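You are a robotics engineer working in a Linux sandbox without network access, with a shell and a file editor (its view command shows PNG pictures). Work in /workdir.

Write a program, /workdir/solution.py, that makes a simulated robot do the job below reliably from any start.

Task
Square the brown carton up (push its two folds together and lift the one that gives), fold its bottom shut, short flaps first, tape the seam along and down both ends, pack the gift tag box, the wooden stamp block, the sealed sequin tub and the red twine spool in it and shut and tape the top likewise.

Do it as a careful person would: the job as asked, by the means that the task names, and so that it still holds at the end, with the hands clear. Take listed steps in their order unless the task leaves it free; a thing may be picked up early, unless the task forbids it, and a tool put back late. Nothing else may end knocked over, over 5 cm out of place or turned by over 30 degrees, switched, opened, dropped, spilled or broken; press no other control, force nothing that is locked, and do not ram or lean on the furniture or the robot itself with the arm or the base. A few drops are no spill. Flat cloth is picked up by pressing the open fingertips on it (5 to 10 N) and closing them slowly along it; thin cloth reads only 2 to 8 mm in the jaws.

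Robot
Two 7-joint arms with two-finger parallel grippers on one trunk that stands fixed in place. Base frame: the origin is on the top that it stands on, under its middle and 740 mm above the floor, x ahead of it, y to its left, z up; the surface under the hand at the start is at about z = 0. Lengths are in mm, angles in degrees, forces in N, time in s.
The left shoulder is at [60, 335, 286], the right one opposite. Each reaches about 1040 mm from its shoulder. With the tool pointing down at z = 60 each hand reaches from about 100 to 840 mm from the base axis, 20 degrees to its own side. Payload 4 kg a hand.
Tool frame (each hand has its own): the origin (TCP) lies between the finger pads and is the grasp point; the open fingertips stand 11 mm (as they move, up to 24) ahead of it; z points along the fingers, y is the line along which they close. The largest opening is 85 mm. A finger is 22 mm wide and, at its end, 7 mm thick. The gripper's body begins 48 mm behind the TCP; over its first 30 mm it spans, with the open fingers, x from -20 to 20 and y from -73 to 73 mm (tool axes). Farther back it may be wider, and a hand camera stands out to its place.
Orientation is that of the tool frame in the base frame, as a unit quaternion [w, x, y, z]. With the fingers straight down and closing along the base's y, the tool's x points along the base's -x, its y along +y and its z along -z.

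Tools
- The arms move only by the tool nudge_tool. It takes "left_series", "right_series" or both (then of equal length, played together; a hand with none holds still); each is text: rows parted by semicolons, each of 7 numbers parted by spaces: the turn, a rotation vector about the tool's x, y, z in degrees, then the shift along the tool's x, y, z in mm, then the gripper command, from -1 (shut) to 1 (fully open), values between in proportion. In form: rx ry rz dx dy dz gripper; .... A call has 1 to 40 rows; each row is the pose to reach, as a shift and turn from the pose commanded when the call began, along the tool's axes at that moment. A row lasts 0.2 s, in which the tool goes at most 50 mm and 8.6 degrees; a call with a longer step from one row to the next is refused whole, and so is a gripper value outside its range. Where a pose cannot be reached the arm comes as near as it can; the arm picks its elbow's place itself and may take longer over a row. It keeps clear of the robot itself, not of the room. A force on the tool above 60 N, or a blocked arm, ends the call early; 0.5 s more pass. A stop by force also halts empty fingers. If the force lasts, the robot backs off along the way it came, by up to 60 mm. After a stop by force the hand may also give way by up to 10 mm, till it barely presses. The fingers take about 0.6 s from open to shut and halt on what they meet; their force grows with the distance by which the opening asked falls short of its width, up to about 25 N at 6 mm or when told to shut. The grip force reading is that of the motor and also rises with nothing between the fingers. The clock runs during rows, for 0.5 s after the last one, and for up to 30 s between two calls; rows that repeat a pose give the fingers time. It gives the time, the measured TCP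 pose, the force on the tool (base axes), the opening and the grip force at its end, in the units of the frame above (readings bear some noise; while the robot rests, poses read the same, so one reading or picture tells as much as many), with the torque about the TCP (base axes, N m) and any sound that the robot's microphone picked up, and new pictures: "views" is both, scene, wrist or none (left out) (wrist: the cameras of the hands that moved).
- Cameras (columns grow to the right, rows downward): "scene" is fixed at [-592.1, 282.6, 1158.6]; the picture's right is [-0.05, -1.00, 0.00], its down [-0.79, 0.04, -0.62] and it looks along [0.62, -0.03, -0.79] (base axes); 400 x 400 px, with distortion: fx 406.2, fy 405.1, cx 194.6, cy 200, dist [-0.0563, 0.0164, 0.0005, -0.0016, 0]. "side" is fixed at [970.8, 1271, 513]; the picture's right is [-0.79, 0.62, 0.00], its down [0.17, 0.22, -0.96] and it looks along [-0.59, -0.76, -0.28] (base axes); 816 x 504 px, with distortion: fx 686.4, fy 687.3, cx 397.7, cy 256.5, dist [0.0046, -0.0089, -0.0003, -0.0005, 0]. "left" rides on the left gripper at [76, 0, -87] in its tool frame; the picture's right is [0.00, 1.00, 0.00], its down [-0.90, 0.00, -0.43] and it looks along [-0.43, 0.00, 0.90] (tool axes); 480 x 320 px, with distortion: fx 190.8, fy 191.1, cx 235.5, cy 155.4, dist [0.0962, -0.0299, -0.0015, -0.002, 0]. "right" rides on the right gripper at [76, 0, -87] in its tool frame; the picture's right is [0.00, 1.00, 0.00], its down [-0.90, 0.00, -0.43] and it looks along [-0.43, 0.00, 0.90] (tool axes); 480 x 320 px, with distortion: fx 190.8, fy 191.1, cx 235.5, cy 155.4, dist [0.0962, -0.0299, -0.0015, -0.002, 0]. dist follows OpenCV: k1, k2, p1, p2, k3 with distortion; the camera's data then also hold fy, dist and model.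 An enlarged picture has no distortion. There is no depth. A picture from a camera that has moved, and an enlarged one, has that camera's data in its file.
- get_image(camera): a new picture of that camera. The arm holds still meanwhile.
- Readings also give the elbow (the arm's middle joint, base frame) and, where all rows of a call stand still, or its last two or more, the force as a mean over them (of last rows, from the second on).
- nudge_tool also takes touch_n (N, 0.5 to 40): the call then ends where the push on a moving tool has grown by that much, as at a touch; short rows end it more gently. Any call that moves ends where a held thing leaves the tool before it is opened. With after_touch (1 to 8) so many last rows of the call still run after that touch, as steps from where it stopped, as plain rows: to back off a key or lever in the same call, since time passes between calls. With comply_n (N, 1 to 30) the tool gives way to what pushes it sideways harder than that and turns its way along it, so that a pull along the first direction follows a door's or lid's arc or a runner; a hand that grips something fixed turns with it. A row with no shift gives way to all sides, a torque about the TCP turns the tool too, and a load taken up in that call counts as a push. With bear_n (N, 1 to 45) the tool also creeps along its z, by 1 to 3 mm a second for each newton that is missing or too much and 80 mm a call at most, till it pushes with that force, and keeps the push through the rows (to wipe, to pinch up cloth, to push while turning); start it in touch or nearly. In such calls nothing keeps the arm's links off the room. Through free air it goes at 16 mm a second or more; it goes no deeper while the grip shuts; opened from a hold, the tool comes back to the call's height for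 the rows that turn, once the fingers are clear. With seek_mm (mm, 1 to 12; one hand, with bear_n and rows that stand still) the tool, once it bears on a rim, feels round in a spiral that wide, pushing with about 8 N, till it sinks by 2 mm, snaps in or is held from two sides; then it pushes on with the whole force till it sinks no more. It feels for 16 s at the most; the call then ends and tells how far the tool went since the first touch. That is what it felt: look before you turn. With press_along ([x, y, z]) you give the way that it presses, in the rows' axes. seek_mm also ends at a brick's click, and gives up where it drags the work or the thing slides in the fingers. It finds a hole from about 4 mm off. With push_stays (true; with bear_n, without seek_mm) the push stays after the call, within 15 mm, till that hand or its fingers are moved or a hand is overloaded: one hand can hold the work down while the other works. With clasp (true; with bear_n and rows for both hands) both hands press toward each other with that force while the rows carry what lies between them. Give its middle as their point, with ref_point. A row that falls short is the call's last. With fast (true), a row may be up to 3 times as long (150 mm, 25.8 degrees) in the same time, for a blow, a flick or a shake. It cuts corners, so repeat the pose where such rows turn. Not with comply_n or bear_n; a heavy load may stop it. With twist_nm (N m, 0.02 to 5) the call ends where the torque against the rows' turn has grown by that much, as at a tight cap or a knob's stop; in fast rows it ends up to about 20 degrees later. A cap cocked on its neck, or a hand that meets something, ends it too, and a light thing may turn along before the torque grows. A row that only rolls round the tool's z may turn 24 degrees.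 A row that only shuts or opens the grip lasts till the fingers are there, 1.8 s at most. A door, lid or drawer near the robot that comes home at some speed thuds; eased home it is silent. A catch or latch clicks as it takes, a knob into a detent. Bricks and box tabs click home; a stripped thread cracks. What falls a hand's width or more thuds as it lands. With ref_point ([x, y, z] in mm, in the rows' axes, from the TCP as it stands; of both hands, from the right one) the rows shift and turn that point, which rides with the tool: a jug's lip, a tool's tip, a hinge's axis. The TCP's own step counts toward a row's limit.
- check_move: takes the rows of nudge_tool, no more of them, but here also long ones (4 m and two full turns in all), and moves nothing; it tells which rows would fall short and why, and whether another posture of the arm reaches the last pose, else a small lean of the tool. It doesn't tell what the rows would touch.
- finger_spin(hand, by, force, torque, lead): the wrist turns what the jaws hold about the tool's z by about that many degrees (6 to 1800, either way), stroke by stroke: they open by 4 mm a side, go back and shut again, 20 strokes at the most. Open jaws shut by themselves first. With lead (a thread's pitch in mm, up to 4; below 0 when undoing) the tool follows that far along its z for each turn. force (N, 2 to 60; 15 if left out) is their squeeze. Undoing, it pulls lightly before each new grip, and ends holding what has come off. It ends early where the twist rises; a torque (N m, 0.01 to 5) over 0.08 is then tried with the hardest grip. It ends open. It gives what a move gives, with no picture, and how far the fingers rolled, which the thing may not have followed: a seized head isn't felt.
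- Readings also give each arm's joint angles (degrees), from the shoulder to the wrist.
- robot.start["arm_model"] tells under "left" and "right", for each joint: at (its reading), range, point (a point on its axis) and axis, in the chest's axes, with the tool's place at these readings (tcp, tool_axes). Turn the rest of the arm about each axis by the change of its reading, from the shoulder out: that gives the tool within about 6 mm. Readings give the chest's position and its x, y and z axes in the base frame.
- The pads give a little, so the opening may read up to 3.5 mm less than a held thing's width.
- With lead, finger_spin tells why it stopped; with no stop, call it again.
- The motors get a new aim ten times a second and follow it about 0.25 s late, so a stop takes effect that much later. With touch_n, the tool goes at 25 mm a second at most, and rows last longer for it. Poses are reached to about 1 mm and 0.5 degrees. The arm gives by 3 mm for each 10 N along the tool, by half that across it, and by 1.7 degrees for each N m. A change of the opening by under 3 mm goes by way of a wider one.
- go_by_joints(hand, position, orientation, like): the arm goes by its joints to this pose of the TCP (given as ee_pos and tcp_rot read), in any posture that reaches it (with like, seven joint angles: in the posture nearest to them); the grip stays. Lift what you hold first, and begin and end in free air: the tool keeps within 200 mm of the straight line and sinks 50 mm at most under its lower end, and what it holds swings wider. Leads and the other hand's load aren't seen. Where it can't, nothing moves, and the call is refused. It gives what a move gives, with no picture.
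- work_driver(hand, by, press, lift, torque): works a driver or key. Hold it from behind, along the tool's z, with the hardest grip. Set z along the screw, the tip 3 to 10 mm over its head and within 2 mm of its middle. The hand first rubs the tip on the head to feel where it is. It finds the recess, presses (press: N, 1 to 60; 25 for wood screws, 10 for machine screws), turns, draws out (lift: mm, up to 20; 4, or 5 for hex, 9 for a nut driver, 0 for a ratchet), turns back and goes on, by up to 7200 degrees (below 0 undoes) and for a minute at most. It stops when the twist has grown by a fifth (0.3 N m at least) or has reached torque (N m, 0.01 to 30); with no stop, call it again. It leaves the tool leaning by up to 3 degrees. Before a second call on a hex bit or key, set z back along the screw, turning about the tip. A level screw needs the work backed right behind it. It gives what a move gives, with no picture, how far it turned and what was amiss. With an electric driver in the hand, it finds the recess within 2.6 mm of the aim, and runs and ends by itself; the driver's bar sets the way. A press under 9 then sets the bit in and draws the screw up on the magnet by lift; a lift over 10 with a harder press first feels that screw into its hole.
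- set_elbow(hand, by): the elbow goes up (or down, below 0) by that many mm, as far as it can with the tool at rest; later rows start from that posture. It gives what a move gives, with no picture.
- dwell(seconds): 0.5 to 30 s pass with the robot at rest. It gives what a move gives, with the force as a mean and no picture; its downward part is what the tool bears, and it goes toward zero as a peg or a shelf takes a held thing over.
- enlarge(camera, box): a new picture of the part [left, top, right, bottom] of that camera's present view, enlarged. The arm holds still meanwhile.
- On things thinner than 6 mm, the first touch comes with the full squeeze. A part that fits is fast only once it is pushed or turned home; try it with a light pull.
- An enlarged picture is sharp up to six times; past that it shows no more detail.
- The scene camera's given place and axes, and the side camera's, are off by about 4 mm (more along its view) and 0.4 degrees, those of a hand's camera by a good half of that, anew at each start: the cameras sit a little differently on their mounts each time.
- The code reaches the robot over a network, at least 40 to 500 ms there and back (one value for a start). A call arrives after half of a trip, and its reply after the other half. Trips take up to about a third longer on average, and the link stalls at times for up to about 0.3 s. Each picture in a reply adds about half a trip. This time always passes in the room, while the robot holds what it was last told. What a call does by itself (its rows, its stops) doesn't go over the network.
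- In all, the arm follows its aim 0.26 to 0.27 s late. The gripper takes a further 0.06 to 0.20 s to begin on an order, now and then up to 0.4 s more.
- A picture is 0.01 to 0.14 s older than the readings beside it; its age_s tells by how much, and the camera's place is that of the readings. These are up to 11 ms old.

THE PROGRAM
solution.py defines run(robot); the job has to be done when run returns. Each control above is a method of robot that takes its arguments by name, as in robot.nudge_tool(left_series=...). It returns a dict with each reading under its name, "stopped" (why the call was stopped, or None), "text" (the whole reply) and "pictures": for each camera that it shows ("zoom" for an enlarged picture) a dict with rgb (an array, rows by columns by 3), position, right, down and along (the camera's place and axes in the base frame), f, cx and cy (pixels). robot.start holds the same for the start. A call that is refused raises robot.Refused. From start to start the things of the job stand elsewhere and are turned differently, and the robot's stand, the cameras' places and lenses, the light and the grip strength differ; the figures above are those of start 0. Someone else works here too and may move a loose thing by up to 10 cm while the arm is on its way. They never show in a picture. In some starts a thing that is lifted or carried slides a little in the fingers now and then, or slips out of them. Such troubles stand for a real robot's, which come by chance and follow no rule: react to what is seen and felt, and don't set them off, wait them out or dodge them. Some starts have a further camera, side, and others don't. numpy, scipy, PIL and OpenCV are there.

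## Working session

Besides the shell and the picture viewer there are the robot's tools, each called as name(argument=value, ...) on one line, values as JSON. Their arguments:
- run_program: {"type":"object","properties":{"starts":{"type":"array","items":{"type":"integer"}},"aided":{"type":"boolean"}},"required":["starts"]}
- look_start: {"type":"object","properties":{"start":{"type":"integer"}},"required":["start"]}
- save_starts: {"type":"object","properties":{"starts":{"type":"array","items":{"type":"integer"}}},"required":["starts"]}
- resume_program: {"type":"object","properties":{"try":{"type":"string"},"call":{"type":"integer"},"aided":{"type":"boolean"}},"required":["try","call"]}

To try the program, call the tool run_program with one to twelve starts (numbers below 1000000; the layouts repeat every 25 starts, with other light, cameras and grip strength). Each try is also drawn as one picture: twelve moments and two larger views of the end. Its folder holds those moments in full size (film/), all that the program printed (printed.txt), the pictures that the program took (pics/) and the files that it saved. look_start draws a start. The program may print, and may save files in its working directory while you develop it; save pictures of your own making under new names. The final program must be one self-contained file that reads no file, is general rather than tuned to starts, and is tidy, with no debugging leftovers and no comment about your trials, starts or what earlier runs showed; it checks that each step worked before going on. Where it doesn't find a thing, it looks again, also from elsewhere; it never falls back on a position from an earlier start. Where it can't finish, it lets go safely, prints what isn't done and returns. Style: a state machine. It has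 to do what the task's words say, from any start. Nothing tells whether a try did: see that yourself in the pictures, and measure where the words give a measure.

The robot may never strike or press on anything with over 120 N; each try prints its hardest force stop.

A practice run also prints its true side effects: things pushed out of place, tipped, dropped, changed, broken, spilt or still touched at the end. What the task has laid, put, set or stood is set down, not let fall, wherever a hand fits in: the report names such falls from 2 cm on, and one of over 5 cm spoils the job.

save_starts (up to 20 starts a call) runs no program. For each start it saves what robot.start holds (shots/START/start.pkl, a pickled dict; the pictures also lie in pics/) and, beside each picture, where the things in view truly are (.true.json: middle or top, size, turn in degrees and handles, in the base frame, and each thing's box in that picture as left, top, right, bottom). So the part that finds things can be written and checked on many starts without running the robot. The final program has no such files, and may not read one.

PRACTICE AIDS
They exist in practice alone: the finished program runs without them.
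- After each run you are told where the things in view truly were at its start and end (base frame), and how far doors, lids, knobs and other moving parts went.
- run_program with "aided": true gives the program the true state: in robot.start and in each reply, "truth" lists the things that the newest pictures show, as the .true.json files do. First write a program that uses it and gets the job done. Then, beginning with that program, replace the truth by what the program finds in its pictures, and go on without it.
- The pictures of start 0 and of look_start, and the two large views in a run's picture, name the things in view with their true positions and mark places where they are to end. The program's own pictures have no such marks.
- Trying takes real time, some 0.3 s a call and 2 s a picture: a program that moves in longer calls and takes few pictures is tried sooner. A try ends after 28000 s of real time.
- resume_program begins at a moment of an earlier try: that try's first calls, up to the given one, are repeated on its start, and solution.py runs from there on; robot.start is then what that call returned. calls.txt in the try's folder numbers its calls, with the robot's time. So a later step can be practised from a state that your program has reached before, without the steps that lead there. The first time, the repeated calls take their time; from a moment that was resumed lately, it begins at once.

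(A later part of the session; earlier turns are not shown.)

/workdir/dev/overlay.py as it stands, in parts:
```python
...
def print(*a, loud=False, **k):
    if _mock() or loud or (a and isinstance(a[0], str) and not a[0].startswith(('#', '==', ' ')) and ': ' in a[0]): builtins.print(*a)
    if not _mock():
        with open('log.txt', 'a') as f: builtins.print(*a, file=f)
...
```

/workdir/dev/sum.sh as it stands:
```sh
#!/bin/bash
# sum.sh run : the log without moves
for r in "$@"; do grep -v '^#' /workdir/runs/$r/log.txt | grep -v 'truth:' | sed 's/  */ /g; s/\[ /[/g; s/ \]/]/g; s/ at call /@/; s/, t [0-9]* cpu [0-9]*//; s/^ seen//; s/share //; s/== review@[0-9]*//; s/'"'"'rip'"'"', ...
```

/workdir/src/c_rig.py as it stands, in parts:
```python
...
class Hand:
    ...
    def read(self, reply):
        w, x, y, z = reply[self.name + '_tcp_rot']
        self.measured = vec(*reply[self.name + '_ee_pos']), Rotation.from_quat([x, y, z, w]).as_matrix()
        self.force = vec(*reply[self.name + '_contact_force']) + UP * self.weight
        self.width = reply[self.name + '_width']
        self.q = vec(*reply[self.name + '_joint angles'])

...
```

run_program(starts=[100,113,101,102,103,107,108,109,110,112,122,123], aided=true)

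```text
start 100: the program ran to its end; ended at 1138 s after 479 calls; force stops 0; side effects: none; picture: runs/070_start100/film.png
truly, at the start (base frame, mm): brown carton middle [171.0, 193.0, 2.0], turned -127.0 degrees; gift tag box middle [254.0, 456.0, 20.0], turned 63.0 degrees; brown carton inside top [135.0, 219.0, 79.0], turned -127.0 degrees; wooden stamp block middle [378.0, 331.0, 16.0], turned 56.0 degrees; sealed sequin tub middle [421.0, 414.0, 29.0], turned 60.0 degrees; red twine spool middle [332.0, 421.0, 34.0], turned -120.0 degrees; carton leaflet middle [384.0, -11.0, 133.0], turned -144.0 degrees; order tray middle [332.0, 410.0, 5.0], turned 60.0 degrees; brown carton back top flap middle [151.0, 19.0, 11.0], turned to 0.0 degrees (shut 90.0, open 0.0)
truly, at the end (base frame, mm): brown carton middle [278.0, 121.0, 52.0], turned -138.0 degrees; gift tag box middle [260.0, 209.0, 23.0], turned 42.0 degrees; brown carton inside top [226.0, 178.0, 8.0], turned -138.0 degrees; wooden stamp block middle [267.0, 212.0, 51.0], turned 42.0 degrees; sealed sequin tub middle [164.0, 119.0, 32.0], turned 42.0 degrees; red twine spool middle [201.0, 157.0, 36.0], turned -138.0 degrees; brown carton left top flap middle [280.0, 224.0, 99.0], turned to 90.0 degrees (shut 90.0, open 0.0); brown carton left wall middle [307.0, 251.0, 52.0], turned to 87.4 degrees (shut 90.0, open 0.0); order tray middle [325.0, 405.0, 5.0], turned 59.0 degrees; brown carton back top flap middle [196.0, 202.0, 103.0], turned to 90.2 degrees (shut 90.0, open 0.0); brown carton front top flap middle [252.0, 149.0, 103.0], turned to 90.3 degrees (shut 90.0, open 0.0); brown carton back wall middle [170.0, 230.0, 52.0], turned to 92.6 degrees (shut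 90.0, open 0.0); brown carton left bottom flap middle [280.0, 224.0, 5.0], turned to 89.7 degrees (shut 90.0, open 0.0); brown carton right top flap middle [168.0, 127.0, 99.0], turned to 90.0 degrees (shut 90.0, open 0.0); brown carton back bottom flap middle [196.0, 202.0, 2.0], turned to 90.0 degrees (shut 90.0, open 0.0); teal tape gun middle [-107.0, -79.0, 29.0], turned -46.0 degrees
truly, parts that move: brown carton back top flap turns from 90 (shut) to 0 (open) degrees: 0 at the start, -2.9 to 90.3 on the way, 90.2 at the end; brown carton left top flap turns from 90 (shut) to 0 (open) degrees: 0 at the start, 0 to 112.7 on the way, 90 at the end; brown carton left wall turns from 90 (shut) to 0 (open) degrees: 2 at the start, 2 to 135 on the way, 87.4 at the end; brown carton front top flap turns from 90 (shut) to 0 (open) degrees: 0 at the start, -0.3 to 90.3 on the way, 90.3 at the end; brown carton back wall turns from 90 (shut) to 0 (open) degrees: 178 at the start, 45 to 178 on the way, 92.6 at the end; brown carton left bottom flap turns from 90 (shut) to 0 (open) degrees: 0 at the start, 0 to 133.1 on the way, 89.7 at the end; brown carton front bottom flap turns from 90 (shut) to 0 (open) degrees: 0 at the start, 0 to 90.3 on the way, 90 at the end; brown carton back bottom flap turns from 90 (shut) to 0 (open) degrees: 0 at the start, 0 to 90.4 on the way, 90 at the end
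== over at call 479, t 1138 finish

start 113: the program did not end by itself; ended at 93 s after 33 calls; force stops 0; side effects: order tray was pushed out of place; picture: runs/070_start113/film.png
truly, at the start (base frame, mm): brown carton middle [113.0, 198.0, 2.0], turned -135.0 degrees; gift tag box middle [307.0, 579.0, 20.0], turned 48.0 degrees; brown carton inside top [82.0, 230.0, 79.0], turned -135.0 degrees; wooden stamp block middle [396.0, 427.0, 16.0], turned 41.0 degrees; sealed sequin tub middle [458.0, 497.0, 29.0], turned 45.0 degrees; red twine spool middle [375.0, 526.0, 34.0], turned -135.0 degrees; carton leaflet middle [325.0, -14.0, 133.0], turned -135.0 degrees; order tray middle [371.0, 515.0, 5.0], turned 45.0 degrees
truly, at the end (base frame, mm): brown carton middle [113.0, 198.0, 2.0], turned -135.0 degrees; gift tag box middle [404.0, 672.0, 20.0], turned 48.0 degrees; brown carton inside top [82.0, 230.0, 79.0], turned -135.0 degrees; wooden stamp block middle [492.0, 520.0, 16.0], turned 41.0 degrees; sealed sequin tub middle [555.0, 590.0, 29.0], turned 46.0 degrees; red twine spool middle [471.0, 619.0, 34.0], turned -135.0 degrees; carton leaflet middle [325.0, -14.0, 133.0], turned -135.0 degrees; brown carton back wall middle [7.0, 92.0, 11.0], turned to 178.0 degrees (shut 90.0, open 0.0); brown carton left wall middle [138.0, 223.0, 8.0], turned to 2.0 degrees (shut 90.0, open 0.0); brown carton back bottom flap middle [-56.0, 155.0, 11.0], turned to 0.0 degrees (shut 90.0, open 0.0); brown carton front bottom flap middle [50.0, 261.0, 2.0], turned to 0.0 degrees (shut 90.0, open 0.0); brown carton left bottom flap middle [78.0, 283.0, 8.0], turned to 0.0 degrees (shut 90.0, open 0.0); brown carton back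 top flap middle [70.0, 29.0, 11.0], turned to 0.0 degrees (shut 90.0, open 0.0); brown carton front top flap middle [176.0, 135.0, 2.0], turned to 0.0 degrees (shut 90.0, open 0.0); brown carton left top flap middle [198.0, 163.0, 8.0], turned to 0.0 degrees (shut 90.0, open 0.0); teal tape gun middle [-134.0, -77.0, 29.0], turned -45.0 degrees
truly, parts that move: brown carton left top flap turns from 90 (shut) to 0 (open) degrees: 0 at the start, 0 to 0 on the way, 0 at the end; brown carton left wall turns from 90 (shut) to 0 (open) degrees: 2 at the start, 2 to 2 on the way, 2 at the end; brown carton front top flap turns from 90 (shut) to 0 (open) degrees: 0 at the start, 0 to 0 on the way, 0 at the end; brown carton left bottom flap turns from 90 (shut) to 0 (open) degrees: 0 at the start, 0 to 0 on the way, 0 at the end; brown carton back top flap turns from 90 (shut) to 0 (open) degrees: 0 at the start, 0 to 0 on the way, 0 at the end; brown carton back wall turns from 90 (shut) to 0 (open) degrees: 178 at the start, 178 to 178 on the way, 178 at the end; brown carton front bottom flap turns from 90 (shut) to 0 (open) degrees: 0 at the start, 0 to 0 on the way, 0 at the end; brown carton back bottom flap turns from 90 (shut) to 0 (open) degrees: 0 at the start, 0 to 0 on the way, 0 at the end

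start 101: the program did not end by itself; ended at 109 s after 34 calls; force stops 0; side effects: order tray was pushed out of place; picture: runs/070_start101/film.png
truly, at the start (base frame, mm): brown carton middle [158.0, 198.0, 2.0], turned -152.0 degrees; gift tag box middle [536.0, 421.0, 20.0], turned -93.0 degrees; brown carton inside top [137.0, 237.0, 79.0], turned -152.0 degrees; wooden stamp block middle [372.0, 485.0, 16.0], turned -100.0 degrees; sealed sequin tub middle [367.0, 392.0, 29.0], turned -96.0 degrees; red twine spool middle [450.0, 421.0, 34.0], turned 84.0 degrees; order tray middle [446.0, 431.0, 5.0], turned -96.0 degrees; carton leaflet middle [313.0, -52.0, 133.0], turned -124.0 degrees; brown carton left bottom flap middle [150.0, 289.0, 8.0], turned to 0.0 degrees (shut 90.0, open 0.0); brown carton left wall middle [189.0, 214.0, 8.0], turned to 2.0 degrees (shut 90.0, open 0.0)
truly, at the end (base frame, mm): brown carton middle [158.0, 198.0, 2.0], turned -152.0 degrees; gift tag box middle [688.0, 152.0, 20.0], turned -108.0 degrees; brown carton inside top [137.0, 237.0, 79.0], turned -152.0 degrees; wooden stamp block middle [546.0, 256.0, 16.0], turned -115.0 degrees; sealed sequin tub middle [517.0, 167.0, 29.0], turned -111.0 degrees; red twine spool middle [605.0, 174.0, 34.0], turned 69.0 degrees; carton leaflet middle [313.0, -52.0, 133.0], turned -124.0 degrees; brown carton back wall middle [25.0, 128.0, 11.0], turned to 178.0 degrees (shut 90.0, open 0.0); brown carton back bottom flap middle [-16.0, 207.0, 11.0], turned to 0.0 degrees (shut 90.0, open 0.0); brown carton left wall middle [189.0, 214.0, 8.0], turned to 2.0 degrees (shut 90.0, open 0.0); brown carton back top flap middle [66.0, 49.0, 11.0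], turned to 0.0 degrees (shut 90.0, open 0.0); brown carton front bottom flap middle [117.0, 276.0, 2.0], turned to 0.0 degrees (shut 90.0, open 0.0); brown carton left bottom flap middle [150.0, 289.0, 8.0], turned to 0.0 degrees (shut 90.0, open 0.0); brown carton right bottom flap middle [-45.0, 187.0, 4.0], turned to -0.0 degrees (shut 90.0, open 0.0); brown carton front top flap middle [199.0, 119.0, 2.0], turned to 0.0 degrees (shut 90.0, open 0.0); brown carton left top flap middle [228.0, 139.0, 8.0], turned to 0.0 degrees (shut 90.0, open 0.0)
truly, parts that move: brown carton left bottom flap turns from 90 (shut) to 0 (open) degrees: 0 at the start, 0 to 0 on the way, 0 at the end; brown carton left wall turns from 90 (shut) to 0 (open) degrees: 2 at the start, 2 to 2 on the way, 2 at the end; brown carton left top flap turns from 90 (shut) to 0 (open) degrees: 0 at the start, 0 to 0 on the way, 0 at the end; brown carton front top flap turns from 90 (shut) to 0 (open) degrees: 0 at the start, 0 to 0 on the way, 0 at the end; brown carton back top flap turns from 90 (shut) to 0 (open) degrees: 0 at the start, 0 to 0 on the way, 0 at the end; brown carton back wall turns from 90 (shut) to 0 (open) degrees: 178 at the start, 178 to 178 on the way, 178 at the end; brown carton front bottom flap turns from 90 (shut) to 0 (open) degrees: 0 at the start, 0 to 0 on the way, 0 at the end; brown carton back bottom flap turns from 90 (shut) to 0 (open) degrees: 0 at the start, 0 to 0 on the way, 0 at the end

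start 102: the program ran to its end; ended at 1252 s after 475 calls; force stops 0; side effects: none; picture: runs/070_start102/film.png
truly, at the start (base frame, mm): brown carton middle [161.0, 190.0, 2.0], turned -144.0 degrees; gift tag box middle [467.0, 375.0, 20.0], turned -161.0 degrees; brown carton inside top [135.0, 226.0, 79.0], turned -144.0 degrees; wooden stamp block middle [465.0, 550.0, 16.0], turned -168.0 degrees; sealed sequin tub middle [377.0, 521.0, 29.0], turned -164.0 degrees; red twine spool middle [435.0, 454.0, 34.0], turned 16.0 degrees; carton leaflet middle [357.0, -53.0, 133.0], turned -116.0 degrees; order tray middle [443.0, 461.0, 5.0], turned -164.0 degrees
truly, at the end (base frame, mm): brown carton middle [310.0, 177.0, 52.0], turned -138.0 degrees; gift tag box middle [292.0, 266.0, 23.0], turned 42.0 degrees; brown carton inside top [259.0, 234.0, 8.0], turned -138.0 degrees; wooden stamp block middle [296.0, 269.0, 51.0], turned -138.0 degrees; sealed sequin tub middle [192.0, 172.0, 32.0], turned -165.0 degrees; red twine spool middle [236.0, 211.0, 36.0], turned 42.0 degrees; brown carton back top flap middle [228.0, 259.0, 103.0], turned to 90.1 degrees (shut 90.0, open 0.0); brown carton front top flap middle [284.0, 205.0, 103.0], turned to 90.3 degrees (shut 90.0, open 0.0); brown carton left top flap middle [312.0, 280.0, 99.0], turned to 90.0 degrees (shut 90.0, open 0.0); brown carton back wall middle [203.0, 287.0, 52.0], turned to 92.6 degrees (shut 90.0, open 0.0); brown carton left wall middle [340.0, 306.0, 52.0], turned to 87.4 degrees (shut 90.0, open 0.0); brown carton back bottom flap middle [228.0, 259.0, 2.0], turned to 90.0 degrees (shut 90.0, open 0.0); brown carton front bottom flap middle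 [284.0, 205.0, 2.0], turned to 90.0 degrees (shut 90.0, open 0.0); order tray middle [445.0, 461.0, 5.0], turned -164.0 degrees; brown carton left bottom flap middle [312.0, 280.0, 5.0], turned to 89.7 degrees (shut 90.0, open 0.0); carton leaflet middle [357.0, -53.0, 133.0], turned -116.0 degrees
truly, parts that move: brown carton left top flap turns from 90 (shut) to 0 (open) degrees: 0 at the start, 0 to 114.2 on the way, 90 at the end; brown carton left wall turns from 90 (shut) to 0 (open) degrees: 2 at the start, 2 to 135.1 on the way, 87.4 at the end; brown carton front top flap turns from 90 (shut) to 0 (open) degrees: 0 at the start, -0.1 to 90.3 on the way, 90.3 at the end; brown carton left bottom flap turns from 90 (shut) to 0 (open) degrees: 0 at the start, 0 to 140.7 on the way, 89.7 at the end; brown carton back wall turns from 90 (shut) to 0 (open) degrees: 178 at the start, 45 to 178 on the way, 92.6 at the end; brown carton front bottom flap turns from 90 (shut) to 0 (open) degrees: 0 at the start, 0 to 90.3 on the way, 90 at the end; brown carton back top flap turns from 90 (shut) to 0 (open) degrees: 0 at the start, 0 to 90.3 on the way, 90.1 at the end; brown carton back bottom flap turns from 90 (shut) to 0 (open) degrees: 0 at the start, 0 to 90.3 on the way, 90 at the end
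== over at call 475, t 1252 finish

start 103: the program ran to its end; ended at 1126 s after 483 calls; force stops 0; side effects: none; picture: runs/070_start103/film.png
truly, at the start (base frame, mm): brown carton middle [113.0, 198.0, 2.0], turned -135.0 degrees; gift tag box middle [264.0, 372.0, 20.0], turned 107.0 degrees; brown carton inside top [82.0, 230.0, 79.0], turned -135.0 degrees; wooden stamp block middle [440.0, 370.0, 16.0], turned 100.0 degrees; sealed sequin tub middle [412.0, 459.0, 29.0], turned 104.0 degrees; red twine spool middle [344.0, 402.0, 34.0], turned -76.0 degrees; carton leaflet middle [325.0, -14.0, 133.0], turned -135.0 degrees; order tray middle [351.0, 394.0, 5.0], turned 104.0 degrees
truly, at the end (base frame, mm): brown carton middle [223.0, 92.0, 52.0], turned -139.0 degrees; gift tag box middle [209.0, 180.0, 23.0], turned -139.0 degrees; brown carton inside top [173.0, 150.0, 8.0], turned -139.0 degrees; wooden stamp block middle [213.0, 185.0, 51.0], turned 40.0 degrees; sealed sequin tub middle [110.0, 96.0, 32.0], turned 132.0 degrees; red twine spool middle [149.0, 130.0, 36.0], turned -48.0 degrees; carton leaflet middle [325.0, -14.0, 133.0], turned -135.0 degrees; order tray middle [355.0, 392.0, 5.0], turned 104.0 degrees; brown carton left top flap middle [227.0, 195.0, 99.0], turned to 90.0 degrees (shut 90.0, open 0.0); brown carton left wall middle [255.0, 221.0, 52.0], turned to 87.4 degrees (shut 90.0, open 0.0); brown carton back top flap middle [143.0, 175.0, 103.0], turned to 90.2 degrees (shut 90.0, open 0.0); brown carton front top flap middle [198.0, 121.0, 103.0], turned to 90.3 degrees (shut 90.0, open 0.0); brown carton left bottom flap middle [227.0, 195.0, 5.0], turned to 89.7 degrees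 (shut 90.0, open 0.0); brown carton back wall middle [118.0, 204.0, 52.0], turned to 92.6 degrees (shut 90.0, open 0.0); brown carton right top flap middle [114.0, 101.0, 99.0], turned to 90.0 degrees (shut 90.0, open 0.0); brown carton back bottom flap middle [143.0, 175.0, 2.0], turned to 90.0 degrees (shut 90.0, open 0.0)
truly, parts that move: brown carton left top flap turns from 90 (shut) to 0 (open) degrees: 0 at the start, 0 to 114.2 on the way, 90 at the end; brown carton left wall turns from 90 (shut) to 0 (open) degrees: 2 at the start, 2 to 135.1 on the way, 87.4 at the end; brown carton front top flap turns from 90 (shut) to 0 (open) degrees: 0 at the start, -0.1 to 90.3 on the way, 90.3 at the end; brown carton left bottom flap turns from 90 (shut) to 0 (open) degrees: 0 at the start, 0 to 133.2 on the way, 89.7 at the end; brown carton back top flap turns from 90 (shut) to 0 (open) degrees: 0 at the start, -3.7 to 90.3 on the way, 90.2 at the end; brown carton back wall turns from 90 (shut) to 0 (open) degrees: 178 at the start, 45 to 178 on the way, 92.6 at the end; brown carton front bottom flap turns from 90 (shut) to 0 (open) degrees: 0 at the start, 0 to 90.3 on the way, 90 at the end; brown carton back bottom flap turns from 90 (shut) to 0 (open) degrees: 0 at the start, 0 to 90.3 on the way, 90 at the end
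clear_tray: the fingers land on something beside the rim
== over at call 483, t 1125 finish

start 107: the program ran to its end; ended at 1155 s after 469 calls; force stops 0; side effects: none; picture: runs/070_start107/film.png
truly, at the start (base frame, mm): brown carton middle [78.0, 163.0, 2.0], turned -135.0 degrees; gift tag box middle [242.0, 450.0, 20.0], turned 120.0 degrees; brown carton inside top [46.0, 194.0, 79.0], turned -135.0 degrees; wooden stamp block middle [413.0, 488.0, 16.0], turned 113.0 degrees; sealed sequin tub middle [366.0, 569.0, 29.0], turned 117.0 degrees; red twine spool middle [313.0, 498.0, 34.0], turned -63.0 degrees; carton leaflet middle [290.0, -49.0, 133.0], turned -135.0 degrees; order tray middle [322.0, 491.0, 5.0], turned 117.0 degrees
truly, at the end (base frame, mm): brown carton middle [268.0, 105.0, 52.0], turned -138.0 degrees; gift tag box middle [249.0, 194.0, 23.0], turned 41.0 degrees; brown carton inside top [217.0, 163.0, 8.0], turned -138.0 degrees; wooden stamp block middle [255.0, 199.0, 51.0], turned 132.0 degrees; sealed sequin tub middle [149.0, 105.0, 32.0], turned 126.0 degrees; red twine spool middle [192.0, 140.0, 37.0], turned -49.0 degrees; order tray middle [323.0, 488.0, 5.0], turned 118.0 degrees; brown carton left top flap middle [271.0, 209.0, 99.0], turned to 90.0 degrees (shut 90.0, open 0.0); brown carton left wall middle [298.0, 235.0, 52.0], turned to 87.6 degrees (shut 90.0, open 0.0); brown carton back top flap middle [187.0, 188.0, 103.0], turned to 90.1 degrees (shut 90.0, open 0.0); brown carton back wall middle [162.0, 216.0, 52.0], turned to 92.4 degrees (shut 90.0, open 0.0); brown carton left bottom flap middle [271.0, 209.0, 5.0], turned to 89.7 degrees (shut 90.0, open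 0.0); teal tape gun middle [-173.0, -117.0, 29.0], turned -44.0 degrees; brown carton front top flap middle [243.0, 134.0, 103.0], turned to 90.3 degrees (shut 90.0, open 0.0)
truly, parts that move: brown carton left top flap turns from 90 (shut) to 0 (open) degrees: 0 at the start, 0 to 115.2 on the way, 90 at the end; brown carton front top flap turns from 90 (shut) to 0 (open) degrees: 0 at the start, -0.3 to 90.3 on the way, 90.3 at the end; brown carton left wall turns from 90 (shut) to 0 (open) degrees: 2 at the start, 2 to 135.1 on the way, 87.6 at the end; brown carton left bottom flap turns from 90 (shut) to 0 (open) degrees: 0 at the start, 0 to 134.6 on the way, 89.7 at the end; brown carton back top flap turns from 90 (shut) to 0 (open) degrees: 0 at the start, -1.3 to 90.3 on the way, 90.1 at the end; brown carton back wall turns from 90 (shut) to 0 (open) degrees: 178 at the start, 45 to 178 on the way, 92.4 at the end; brown carton front bottom flap turns from 90 (shut) to 0 (open) degrees: 0 at the start, 0 to 90.4 on the way, 90 at the end; brown carton back bottom flap turns from 90 (shut) to 0 (open) degrees: 0 at the start, 0 to 90.3 on the way, 90 at the end
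== over at call 469, t 1155 finish

start 108: the program ran to its end; ended at 1330 s after 525 calls; force stops 0; side effects: order tray was pushed out of place; tape gun is still touched; picture: runs/070_start108/film.png
truly, at the start (base frame, mm): brown carton middle [111.0, 192.0, 2.0], turned -133.0 degrees; gift tag box middle [288.0, 459.0, 20.0], turned 130.0 degrees; brown carton inside top [79.0, 223.0, 79.0], turned -133.0 degrees; wooden stamp block middle [451.0, 526.0, 16.0], turned 123.0 degrees; sealed sequin tub middle [391.0, 597.0, 29.0], turned 127.0 degrees; red twine spool middle [350.0, 518.0, 34.0], turned -53.0 degrees; order tray middle [360.0, 513.0, 5.0], turned 127.0 degrees; carton leaflet middle [321.0, 36.0, 133.0], turned -137.0 degrees
truly, at the end (base frame, mm): brown carton middle [378.0, 221.0, 52.0], turned -139.0 degrees; gift tag box middle [364.0, 308.0, 23.0], turned 41.0 degrees; brown carton inside top [328.0, 278.0, 8.0], turned -139.0 degrees; wooden stamp block middle [366.0, 312.0, 51.0], turned 131.0 degrees; sealed sequin tub middle [263.0, 222.0, 32.0], turned 134.0 degrees; red twine spool middle [303.0, 256.0, 36.0], turned -47.0 degrees; teal tape gun middle [121.0, 93.0, 206.0], turned 43.0 degrees; brown carton right top flap middle [269.0, 229.0, 100.0], turned to 88.7 degrees (shut 90.0, open 0.0); carton leaflet middle [323.0, 33.0, 133.0], turned -138.0 degrees; brown carton back top flap middle [293.0, 310.0, 126.0], turned to 52.2 degrees (shut 90.0, open 0.0); brown carton front top flap middle [358.0, 244.0, 126.0], turned to 53.0 degrees (shut 90.0, open 0.0); brown carton back wall middle [273.0, 332.0, 52.0], turned to 92.2 degrees (shut 90.0, open 0.0); brown carton left top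 flap middle [382.0, 324.0, 100.0], turned to 88.7 degrees (shut 90.0, open 0.0); brown carton back bottom flap middle [298.0, 304.0, 2.0], turned to 90.0 degrees (shut 90.0, open 0.0); brown carton front bottom flap middle [353.0, 249.0, 2.0], turned to 90.0 degrees (shut 90.0, open 0.0); brown carton left wall middle [409.0, 350.0, 52.0], turned to 87.8 degrees (shut 90.0, open 0.0)
truly, parts that move: brown carton left top flap turns from 90 (shut) to 0 (open) degrees: 0 at the start, 0 to 114.4 on the way, 88.7 at the end; brown carton left wall turns from 90 (shut) to 0 (open) degrees: 2 at the start, 2 to 135.1 on the way, 87.8 at the end; brown carton front top flap turns from 90 (shut) to 0 (open) degrees: 0 at the start, 0 to 90.3 on the way, 53 at the end; brown carton left bottom flap turns from 90 (shut) to 0 (open) degrees: 0 at the start, 0 to 133.8 on the way, 89.7 at the end; brown carton back top flap turns from 90 (shut) to 0 (open) degrees: 0 at the start, -3.4 to 90.3 on the way, 52.2 at the end; brown carton front bottom flap turns from 90 (shut) to 0 (open) degrees: 0 at the start, 0 to 90.4 on the way, 90 at the end; brown carton back wall turns from 90 (shut) to 0 (open) degrees: 178 at the start, 45 to 178 on the way, 92.2 at the end; brown carton back bottom flap turns from 90 (shut) to 0 (open) degrees: 0 at the start, 0 to 90.3 on the way, 90 at the end
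hold_seam: no free way for the right arm
hold_seam: no free way for the right arm
hold_seam: no free way for the right arm
hold_seam: no free way for the right arm
== over at call 525, t 1329 recover

start 109: the program ran to its end; ended at 1288 s after 479 calls; force stops 0; side effects: none; picture: runs/070_start109/film.png
truly, at the start (base frame, mm): brown carton middle [113.0, 198.0, 2.0], turned -135.0 degrees; gift tag box middle [458.0, 421.0, 20.0], turned -116.0 degrees; brown carton inside top [82.0, 230.0, 79.0], turned -135.0 degrees; wooden stamp block middle [332.0, 543.0, 16.0], turned -123.0 degrees; sealed sequin tub middle [291.0, 459.0, 29.0], turned -119.0 degrees; red twine spool middle [379.0, 453.0, 34.0], turned 61.0 degrees; order tray middle [380.0, 465.0, 5.0], turned -119.0 degrees; carton leaflet middle [325.0, -14.0, 133.0], turned -135.0 degrees
truly, at the end (base frame, mm): brown carton middle [321.0, 165.0, 52.0], turned -138.0 degrees; gift tag box middle [305.0, 250.0, 23.0], turned -138.0 degrees; brown carton inside top [270.0, 222.0, 8.0], turned -138.0 degrees; wooden stamp block middle [315.0, 259.0, 51.0], turned 132.0 degrees; sealed sequin tub middle [207.0, 163.0, 32.0], turned -107.0 degrees; red twine spool middle [245.0, 201.0, 36.0], turned 43.0 degrees; brown carton left top flap middle [323.0, 268.0, 99.0], turned to 90.0 degrees (shut 90.0, open 0.0); order tray middle [380.0, 453.0, 5.0], turned -119.0 degrees; brown carton left wall middle [351.0, 294.0, 52.0], turned to 87.4 degrees (shut 90.0, open 0.0); brown carton back top flap middle [239.0, 246.0, 103.0], turned to 90.1 degrees (shut 90.0, open 0.0); brown carton front top flap middle [295.0, 193.0, 103.0], turned to 90.3 degrees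 (shut 90.0, open 0.0); brown carton back wall middle [214.0, 275.0, 52.0], turned to 92.6 degrees (shut 90.0, open 0.0); brown carton left bottom flap middle [323.0, 268.0, 5.0], turned to 89.7 degrees (shut 90.0, open 0.0); brown carton back bottom flap middle [239.0, 246.0, 2.0], turned to 90.0 degrees (shut 90.0, open 0.0); brown carton front bottom flap middle [295.0, 193.0, 2.0], turned to 90.0 degrees (shut 90.0, open 0.0); teal tape gun middle [-132.0, -77.0, 29.0], turned -44.0 degrees
truly, parts that move: brown carton left top flap turns from 90 (shut) to 0 (open) degrees: 0 at the start, 0 to 113 on the way, 90 at the end; brown carton front top flap turns from 90 (shut) to 0 (open) degrees: 0 at the start, -0.9 to 90.3 on the way, 90.3 at the end; brown carton left wall turns from 90 (shut) to 0 (open) degrees: 2 at the start, 2 to 135 on the way, 87.4 at the end; brown carton left bottom flap turns from 90 (shut) to 0 (open) degrees: 0 at the start, 0 to 132.7 on the way, 89.7 at the end; brown carton back top flap turns from 90 (shut) to 0 (open) degrees: 0 at the start, -2.6 to 90.3 on the way, 90.1 at the end; brown carton back wall turns from 90 (shut) to 0 (open) degrees: 178 at the start, 45 to 178 on the way, 92.6 at the end; brown carton front bottom flap turns from 90 (shut) to 0 (open) degrees: 0 at the start, 0 to 90.4 on the way, 90 at the end; brown carton back bottom flap turns from 90 (shut) to 0 (open) degrees: 0 at the start, 0 to 90.3 on the way, 90 at the end
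== over at call 479, t 1288 finish

start 110: the program ran to its end; ended at 1320 s after 495 calls; force stops 0; side effects: none; picture: runs/070_start110/film.png
truly, at the start (base frame, mm): brown carton middle [98.0, 208.0, 2.0], turned -137.0 degrees; gift tag box middle [502.0, 478.0, 20.0], turned -144.0 degrees; brown carton inside top [67.0, 241.0, 79.0], turned -137.0 degrees; wooden stamp block middle [446.0, 645.0, 16.0], turned -151.0 degrees; sealed sequin tub middle [372.0, 590.0, 29.0], turned -147.0 degrees; red twine spool middle [447.0, 544.0, 34.0], turned 33.0 degrees; order tray middle [453.0, 553.0, 5.0], turned -147.0 degrees; carton leaflet middle [280.0, -10.0, 133.0], turned -135.0 degrees
truly, at the end (base frame, mm): brown carton middle [309.0, 203.0, 52.0], turned -138.0 degrees; gift tag box middle [290.0, 293.0, 23.0], turned -137.0 degrees; brown carton inside top [257.0, 260.0, 8.0], turned -138.0 degrees; wooden stamp block middle [298.0, 296.0, 51.0], turned 132.0 degrees; sealed sequin tub middle [193.0, 200.0, 32.0], turned -169.0 degrees; red twine spool middle [231.0, 237.0, 37.0], turned 42.0 degrees; brown carton front top flap middle [283.0, 231.0, 103.0], turned to 90.3 degrees (shut 90.0, open 0.0); brown carton back top flap middle [228.0, 285.0, 103.0], turned to 90.1 degrees (shut 90.0, open 0.0); brown carton left top flap middle [311.0, 306.0, 99.0], turned to 90.0 degrees (shut 90.0, open 0.0); brown carton back wall middle [202.0, 313.0, 52.0], turned to 92.1 degrees (shut 90.0, open 0.0); order tray middle [452.0, 551.0, 5.0], turned -146.0 degrees; carton leaflet middle [290.0, -23.0, 133.0], turned -137.0 degrees; brown carton front bottom flap middle [283.0, 231.0, 2.0], turned to 90.0 degrees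 (shut 90.0, open 0.0); brown carton left wall middle [338.0, 333.0, 52.0], turned to 87.9 degrees (shut 90.0, open 0.0); brown carton back bottom flap middle [228.0, 285.0, 2.0], turned to 90.0 degrees (shut 90.0, open 0.0); brown carton left bottom flap middle [311.0, 306.0, 5.0], turned to 89.7 degrees (shut 90.0, open 0.0)
truly, parts that move: brown carton left top flap turns from 90 (shut) to 0 (open) degrees: 0 at the start, 0 to 115.3 on the way, 90 at the end; brown carton front top flap turns from 90 (shut) to 0 (open) degrees: 0 at the start, -0.8 to 90.3 on the way, 90.3 at the end; brown carton left wall turns from 90 (shut) to 0 (open) degrees: 2 at the start, 2 to 135.1 on the way, 87.9 at the end; brown carton back top flap turns from 90 (shut) to 0 (open) degrees: 0 at the start, -1.5 to 90.3 on the way, 90.1 at the end; brown carton left bottom flap turns from 90 (shut) to 0 (open) degrees: 0 at the start, 0 to 130.9 on the way, 89.7 at the end; brown carton back wall turns from 90 (shut) to 0 (open) degrees: 178 at the start, 45 to 178 on the way, 92.1 at the end; brown carton front bottom flap turns from 90 (shut) to 0 (open) degrees: 0 at the start, 0 to 90.4 on the way, 90 at the end; brown carton back bottom flap turns from 90 (shut) to 0 (open) degrees: 0 at the start, -0.9 to 90.3 on the way, 90 at the end
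== over at call 495, t 1320 finish

start 112: the program ran to its end; ended at 1260 s after 467 calls; force stops 0; side effects: none; picture: runs/070_start112/film.png
truly, at the start (base frame, mm): brown carton middle [113.0, 198.0, 2.0], turned -135.0 degrees; gift tag box middle [383.0, 548.0, 20.0], turned -2.0 degrees; brown carton inside top [82.0, 230.0, 79.0], turned -135.0 degrees; wooden stamp block middle [323.0, 382.0, 16.0], turned -9.0 degrees; sealed sequin tub middle [416.0, 379.0, 29.0], turned -5.0 degrees; red twine spool middle [385.0, 462.0, 34.0], turned 175.0 degrees; carton leaflet middle [325.0, -14.0, 133.0], turned -135.0 degrees; order tray middle [375.0, 458.0, 5.0], turned -5.0 degrees
truly, at the end (base frame, mm): brown carton middle [280.0, 123.0, 52.0], turned -138.0 degrees; gift tag box middle [263.0, 213.0, 23.0], turned 42.0 degrees; brown carton inside top [229.0, 180.0, 8.0], turned -138.0 degrees; wooden stamp block middle [268.0, 215.0, 51.0], turned -48.0 degrees; sealed sequin tub middle [164.0, 122.0, 32.0], turned -20.0 degrees; red twine spool middle [205.0, 157.0, 36.0], turned 162.0 degrees; order tray middle [380.0, 458.0, 5.0], turned -5.0 degrees; brown carton left top flap middle [282.0, 226.0, 99.0], turned to 90.0 degrees (shut 90.0, open 0.0); brown carton left wall middle [309.0, 253.0, 52.0], turned to 87.4 degrees (shut 90.0, open 0.0); brown carton back top flap middle [198.0, 204.0, 103.0], turned to 90.2 degrees (shut 90.0, open 0.0); brown carton left bottom flap middle [282.0, 226.0, 5.0], turned to 89.7 degrees (shut 90.0, open 0.0); brown carton front top flap middle [255.0, 151.0, 103.0], turned to 90.3 degrees (shut 90.0, open 0.0); brown carton back wall middle [173.0, 232.0, 52.0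], turned to 92.6 degrees (shut 90.0, open 0.0); brown carton back bottom flap middle [198.0, 204.0, 2.0], turned to 90.0 degrees (shut 90.0, open 0.0)
truly, parts that move: brown carton left top flap turns from 90 (shut) to 0 (open) degrees: 0 at the start, 0 to 113.7 on the way, 90 at the end; brown carton front top flap turns from 90 (shut) to 0 (open) degrees: 0 at the start, 0 to 90.3 on the way, 90.3 at the end; brown carton left wall turns from 90 (shut) to 0 (open) degrees: 2 at the start, 2 to 135.1 on the way, 87.4 at the end; brown carton left bottom flap turns from 90 (shut) to 0 (open) degrees: 0 at the start, 0 to 133 on the way, 89.7 at the end; brown carton back top flap turns from 90 (shut) to 0 (open) degrees: 0 at the start, -3.4 to 90.3 on the way, 90.2 at the end; brown carton back wall turns from 90 (shut) to 0 (open) degrees: 178 at the start, 45 to 178 on the way, 92.6 at the end; brown carton front bottom flap turns from 90 (shut) to 0 (open) degrees: 0 at the start, 0 to 90.3 on the way, 90 at the end; brown carton back bottom flap turns from 90 (shut) to 0 (open) degrees: 0 at the start, 0 to 90.3 on the way, 90 at the end
== over at call 467, t 1260 finish

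start 122: the program did not end by itself; ended at 138 s after 51 calls; force stops 0; side effects: order tray was pushed out of place; picture: runs/070_start122/film.png
truly, at the start (base frame, mm): brown carton middle [69.0, 178.0, 2.0], turned -135.0 degrees; gift tag box middle [413.0, 431.0, 20.0], turned -124.0 degrees; brown carton inside top [37.0, 209.0, 79.0], turned -135.0 degrees; wooden stamp block middle [304.0, 569.0, 16.0], turned -131.0 degrees; sealed sequin tub middle [252.0, 491.0, 29.0], turned -127.0 degrees; red twine spool middle [339.0, 474.0, 34.0], turned 53.0 degrees; carton leaflet middle [309.0, -20.0, 133.0], turned -117.0 degrees; order tray middle [341.0, 485.0, 5.0], turned -127.0 degrees
truly, at the end (base frame, mm): brown carton middle [69.0, 178.0, 2.0], turned -135.0 degrees; gift tag box middle [654.0, 134.0, 20.0], turned -124.0 degrees; brown carton inside top [37.0, 209.0, 79.0], turned -135.0 degrees; wooden stamp block middle [545.0, 272.0, 16.0], turned -131.0 degrees; sealed sequin tub middle [493.0, 195.0, 29.0], turned -127.0 degrees; red twine spool middle [580.0, 177.0, 34.0], turned 53.0 degrees; carton leaflet middle [319.0, -31.0, 133.0], turned -128.0 degrees; brown carton left wall middle [94.0, 203.0, 8.0], turned to 2.0 degrees (shut 90.0, open 0.0); brown carton back wall middle [-36.0, 71.0, 11.0], turned to 178.0 degrees (shut 90.0, open 0.0); brown carton left bottom flap middle [33.0, 262.0, 8.0], turned to 0.0 degrees (shut 90.0, open 0.0); brown carton front bottom flap middle [6.0, 240.0, 2.0], turned to 0.0 degrees (shut 90.0, open 0.0); brown carton left top flap middle [154.0, 143.0, 8.0], turned to 0.0 degrees (shut 90.0, open 0.0); brown carton front top flap middle [132.0, 115.0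, 2.0], turned to 0.0 degrees (shut 90.0, open 0.0); brown carton back bottom flap middle [-100.0, 133.0, 11.0], turned to 0.0 degrees (shut 90.0, open 0.0); brown carton back top flap middle [27.0, 8.0, 11.0], turned to 0.0 degrees (shut 90.0, open 0.0); teal tape gun middle [-178.0, -69.0, 29.0], turned -41.0 degrees
truly, parts that move: brown carton left wall turns from 90 (shut) to 0 (open) degrees: 2 at the start, 2 to 2 on the way, 2 at the end; brown carton left top flap turns from 90 (shut) to 0 (open) degrees: 0 at the start, 0 to 0 on the way, 0 at the end; brown carton front top flap turns from 90 (shut) to 0 (open) degrees: 0 at the start, 0 to 0 on the way, 0 at the end; brown carton left bottom flap turns from 90 (shut) to 0 (open) degrees: 0 at the start, 0 to 0 on the way, 0 at the end; brown carton front bottom flap turns from 90 (shut) to 0 (open) degrees: 0 at the start, 0 to 0 on the way, 0 at the end; brown carton back wall turns from 90 (shut) to 0 (open) degrees: 178 at the start, 178 to 178 on the way, 178 at the end; brown carton back top flap turns from 90 (shut) to 0 (open) degrees: 0 at the start, 0 to 0 on the way, 0 at the end; brown carton back bottom flap turns from 90 (shut) to 0 (open) degrees: 0 at the start, 0 to 0 on the way, 0 at the end

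start 123: the program ran to its end; ended at 1331 s after 526 calls; force stops 0; side effects: none; picture: runs/070_start123/film.png
truly, at the start (base frame, mm): brown carton middle [151.0, -161.0, 2.0], turned -84.0 degrees; gift tag box middle [289.0, 165.0, 20.0], turned 177.0 degrees; brown carton inside top [106.0, -165.0, 79.0], turned -84.0 degrees; wooden stamp block middle [352.0, 329.0, 16.0], turned 170.0 degrees; sealed sequin tub middle [259.0, 334.0, 29.0], turned 174.0 degrees; red twine spool middle [288.0, 251.0, 34.0], turned -6.0 degrees; carton leaflet middle [408.0, -210.0, 133.0], turned -78.0 degrees; order tray middle [299.0, 255.0, 5.0], turned 174.0 degrees; brown carton front top flap middle [239.0, -152.0, 2.0], turned to 0.0 degrees (shut 90.0, open 0.0); brown carton left top flap middle [232.0, -118.0, 8.0], turned to 0.0 degrees (shut 90.0, open 0.0); brown carton back top flap middle [254.0, -301.0, 11.0], turned to 0.0 degrees (shut 90.0, open 0.0); brown carton left wall middle [147.0, -126.0, 8.0], turned to 2.0 degrees (shut 90.0, open 0.0)
truly, at the end (base frame, mm): brown carton middle [217.0, -83.0, 52.0], turned -123.0 degrees; gift tag box middle [179.0, -3.0, 23.0], turned -123.0 degrees; brown carton inside top [153.0, -41.0, 8.0], turned -123.0 degrees; wooden stamp block middle [186.0, -1.0, 51.0], turned -123.0 degrees; sealed sequin tub middle [109.0, -115.0, 32.0], turned 180.0 degrees; brown carton back top flap middle [117.0, -25.0, 103.0], turned to 90.2 degrees (shut 90.0, open 0.0); brown carton front top flap middle [185.0, -62.0, 103.0], turned to 90.3 degrees (shut 90.0, open 0.0); order tray middle [289.0, 250.0, 5.0], turned 174.0 degrees; brown carton right top flap middle [110.0, -104.0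, 99.0], turned to 90.0 degrees (shut 90.0, open 0.0); brown carton left top flap middle [193.0, 17.0, 99.0], turned to 90.0 degrees (shut 90.0, open 0.0); brown carton left wall middle [212.0, 50.0, 52.0], turned to 87.4 degrees (shut 90.0, open 0.0); brown carton back wall middle [85.0, -4.0, 52.0], turned to 92.6 degrees (shut 90.0, open 0.0); brown carton right wall middle [90.0, -137.0, 52.0], turned to 87.4 degrees (shut 90.0, open 0.0); brown carton back bottom flap middle [117.0, -25.0, 2.0], turned to 90.0 degrees (shut 90.0, open 0.0); brown carton front bottom flap middle [185.0, -62.0, 2.0], turned to 90.0 degrees (shut 90.0, open 0.0); carton leaflet middle [408.0, -210.0, 133.0], turned -78.0 degrees
truly, parts that move: brown carton front top flap turns from 90 (shut) to 0 (open) degrees: 0 at the start, -0.3 to 90.3 on the way, 90.3 at the end; brown carton left top flap turns from 90 (shut) to 0 (open) degrees: 0 at the start, 0 to 114 on the way, 90 at the end; brown carton back top flap turns from 90 (shut) to 0 (open) degrees: 0 at the start, -2.9 to 90.3 on the way, 90.2 at the end; brown carton left wall turns from 90 (shut) to 0 (open) degrees: 2 at the start, 2 to 135.1 on the way, 87.4 at the end; brown carton left bottom flap turns from 90 (shut) to 0 (open) degrees: 0 at the start, 0 to 136.7 on the way, 89.7 at the end; brown carton front bottom flap turns from 90 (shut) to 0 (open) degrees: 0 at the start, 0 to 90.3 on the way, 90 at the end; brown carton back wall turns from 90 (shut) to 0 (open) degrees: 178 at the start, 45 to 178 on the way, 92.6 at the end; brown carton back bottom flap turns from 90 (shut) to 0 (open) degrees: 0 at the start, -0.1 to 90.4 on the way, 90 at the end
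== over at call 526, t 1331 finish
```

```bash
cd /workdir; for r in 113 101 122; do tail -5 runs/070_start$r/printed.txt | cut -c1-300; tail -4 runs/070_start$r/log.txt | cut -c1-200; tail -2 runs/070_start$r/calls.txt | cut -c1-200; done; W=200 dev/sum.sh 070_start108 | tail -14; grep -h '^==' runs/070_start1*/log.txt | grep -c recover
```

```text
#31 t90 n l [172.  -12.4 315.2] F [ 0.3 -0.4  0.8] w85 [ 80 -10  15 115  -7  81  99]  
#32 t93 n l [158.8 -85.6 301.4] F [0.6 0.4 0.3] w85 [ 98 -21   3 123   1  78 130]  
    seen carton  [219.5 -63.9] yaw 44.8 [1.6] share 0.82 n 115 err [-0.4  3.8 -0.2]
    truth: carton [220, -60, 2] yaw -135 tilt 0, left wall=2
32 92.6 s nudge_tool
33 92.7 s get_image
#32 t107 n l [182.4 -63.1 299.2] F [ 0.1 -0.1 -0.6] w85 [ 49 -22 -18 123  -7  78 137]  
#33 t109 g l [183.1 -63.2 301. ] F [-0.8 -0.1 -0.5] w85 [ 69 -21  -7 123  -2  77 126]  
    seen carton  [249.6 -30.4] yaw 27.5 [2.5] share 0.91 n 114 err [-2.7  1.4 -0.5]
    truth: carton [252, -28, 2] yaw -152 tilt 0, left wall=2
33 108.9 s go_by_joints
34 109.2 s get_image
#49 t136 n l [134.2 -81.3 300.5] F [-0.4  0.6  0.3] w85 [  58  -20  -25  121   -8   77 -133]  
#50 t138 g l [134.4 -81.2 301. ] F [ 0.3 -0.4 -0.9] w85 [  33  -25  -37  121  -15   80 -118]  
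    seen carton  [175.  -76.2] yaw 44.8 [0.9] share 0.77 n 117 err [ 0.4 -0.9 -0.2]
    truth: carton [175, -77, 2] yaw -135 tilt 0, left wall=2
50 137.6 s go_by_joints
51 137.8 s get_image
put_gun_down@390  in hand [-21.3 0.1 -24.4] [38.4 -18.5 47.1]   carton upright [427.1 36.3] yaw 41.3 [78.1 77.7 51.4 61.7] 0.89 n 144 err [1.2 -2.2 0.3] 
take_gun@402  tape gun [-189.7 -150.3] yaw -48.0 0.91 n 132 err [3.2 -0.7 0.] 
hold_seam@420  carton upright [421.3 33.7] yaw 41.4 [78.6 77.2 53. 52.] 0.98 n 187 err [-4.8 -0.1 0.4] tilt 0 hold_seam: no free way for the right arm 
recover@428  leaflet [254.6 205.4] yaw 42.1 0.89 n 254 err [2.9 -0.2 0.1]  
put_gun_down@432  in hand [-23.4 0.1 -24.1] [36.9 -17.2 47.9]   carton upright [427.8 37.2] yaw 41.2 [78.9 78.9 51. 62.8] 0.88 n 178 err [1.9 -3. 0.2] 
take_gun@445  tape gun [-190.8 -149.9] yaw -47.6 0.86 n 124 err [4.3 -1.1 0.4] 
hold_seam@475  carton upright [422. 34.2] yaw 41.7 [78.1 78.2 52.9 52.4] 0.97 n 186 err [-4. -0.5 0.7] tilt 0 hold_seam: no free way for the right arm 
recover@483  leaflet [254.8 205.2] yaw 42.0 0.89 n 256 err [3.1 0. 0.]  
put_gun_down@487  in hand [-22.3 0.4 -24.6] [38.5 -17.2 46.9]   carton upright [425.3 37.] yaw 41.6 [77.9 78.2 54.9 55.6] 0.87 n 176 err [-0.5 -3.1 0.6] 
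take_gun@506  tape gun [-192.2 -149.2] yaw -46.9 0.88 n 128 err [2.8 -0.5 0.1] 
hold_seam@517  carton upright [421.6 33.9] yaw 41.7 [79.1 77.7 52.5 52.2] 0.98 n 188 err [-4.5 -0.2 0.7] tilt 0 hold_seam: no free way for the right arm 
recover@524 
over@525, t 1329 recover 

6
```

```bash
cd /workdir; cat > /tmp/b.py <<'EOF'
exec(open('/workdir/dev/off.py').read())
import resource, cProfile, pstats
for run,call,l,r in (('070_start113',None,None,None),):
    print(sorted(glob.glob('/workdir/runs/%s/mem*'%run)))
EOF
python3 /tmp/b.py; grep -E '^#[0-9]+ t[0-9]+ . r' runs/070_start113/log.txt | tail -2; grep '^==' runs/070_start113/log.txt; grep -A8 '== place_flat' runs/070_start109/log.txt | cut -c1-170 | head -24; for r in 100 102 103 107 109 110 112 123; do grep '^== ' runs/070_start$r/log.txt | awk '{gsub(",","");if(p!="")print $9-c, p; c=$9;p=$2}' | sort -rn | head -3 | tr '\n' ' '; echo; done
```

```text
['/workdir/runs/070_start113/mem000_survey.pkl', '/workdir/runs/070_start113/mem008_review.pkl', '/workdir/runs/070_start113/mem008_seek_gun.pkl', '/workdir/runs/070_start113/mem015_clear_tray.pkl', '/workdir/runs/070_start113/mem015_review.pkl', '/workdir/runs/070_start113/mem028_clear_tray.pkl', '/workdir/runs/070_start113/mem030_place_flat.pkl']
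== survey at call 0, t 0 cpu 1
== review at call 8, t 20 cpu 8
== seek_gun at call 8, t 20 cpu 8
== review at call 15, t 38 cpu 9
== clear_tray at call 15, t 38 cpu 9
== clear_tray at call 28, t 78 cpu 14
== place_flat at call 30, t 79 cpu 16
== place_flat at call 30, t 90 cpu 16
#31 t96 n l [433.5 217.4 346.3] F [ 0.4 -1.  -0.2] w85 [ 48  24  55  80 -33  94 -48]  
#32 t98 g l [435.1 214.3 346.3] F [-0.6  0.   0.3] w85 [ 29  19  24  80 -22  88 -58]  
#33 t101 n l [178.4 -60.  301. ] F [ 0.4 -0.8 -0.6] w85 [  59  -21  -13  123   -5   77 -117]  
#34 t103 g l [178.3 -59.5 301.1] F [-0.2 -0.5 -0.3] w85 [  52  -21  -17  122   -6   78 -113]  
    seen carton  [216.8 -62.3] yaw 44.8 [1.3] share 0.75 n 111 err [-3.1  2.2 -0.2]
    truth: carton [220, -60, 2] yaw -135 tilt 0, left wall=2
#36 t110 n l [  35.  -285.9  325. ] F [-0.7  0.3 -0.8] w85 [  64  -73  -39  120  -35   80 -133]  
#37 t119 n r [157.6 -62.  129. ] F [-1.1 -0.9 -0.1] w85 [ -75  -37 -150   93  -22   55  -23]  
--
== place_flat at call 42, t 134 cpu 21
#43 t138 n r [570.5 390.3 358.4] F [-0.2  0.5 -0.2] w85 [-126  -42 -139   56  -33   50    3]  
#44 t141 n l [306.3  20.6 334.8] F [ 0.1 -0.4  0.7] w85 [ 74 -24  27 118   7  75 -76]  
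#45 t144 g l [307.1  19.  334.4] F [ 0.   0.3 -0.2] w85 [ 44 -20  11 118  -2  75 -60]  
#46 t145 n l [379.   12.  302.5] F [-0.1  0.4 -0.3] w85 [ 41 -11  19 117   4  74 -48]  
    seen carton  [418.4  -9.4] yaw 46.7 [0.8] share 0.85 n 127 err [-0.2  0.9  0.7]
    truth: carton [419, -8, 2] yaw -134 tilt 0, left wall=2
== square_up at call 47, t 145 cpu 27
#48 t154 n l [555.4 -13.2 152. ] F [-0.6 -0.6  0. ] w42 [ 16  18  36 122 -14  45 -18]  
11 pick 7 place_flat 6 survey 
31 pick 21 pick 20 pick 
8 place_flat 7 pick 6 survey 
15 place_flat 15 pick 14 pick 
13 pick 11 pick 11 pick 
43 place_flat 34 pick 20 pick 
23 pick 14 pick 11 seek_gun 
17 check_tape 15 hold_seam 15 hold_seam 
```

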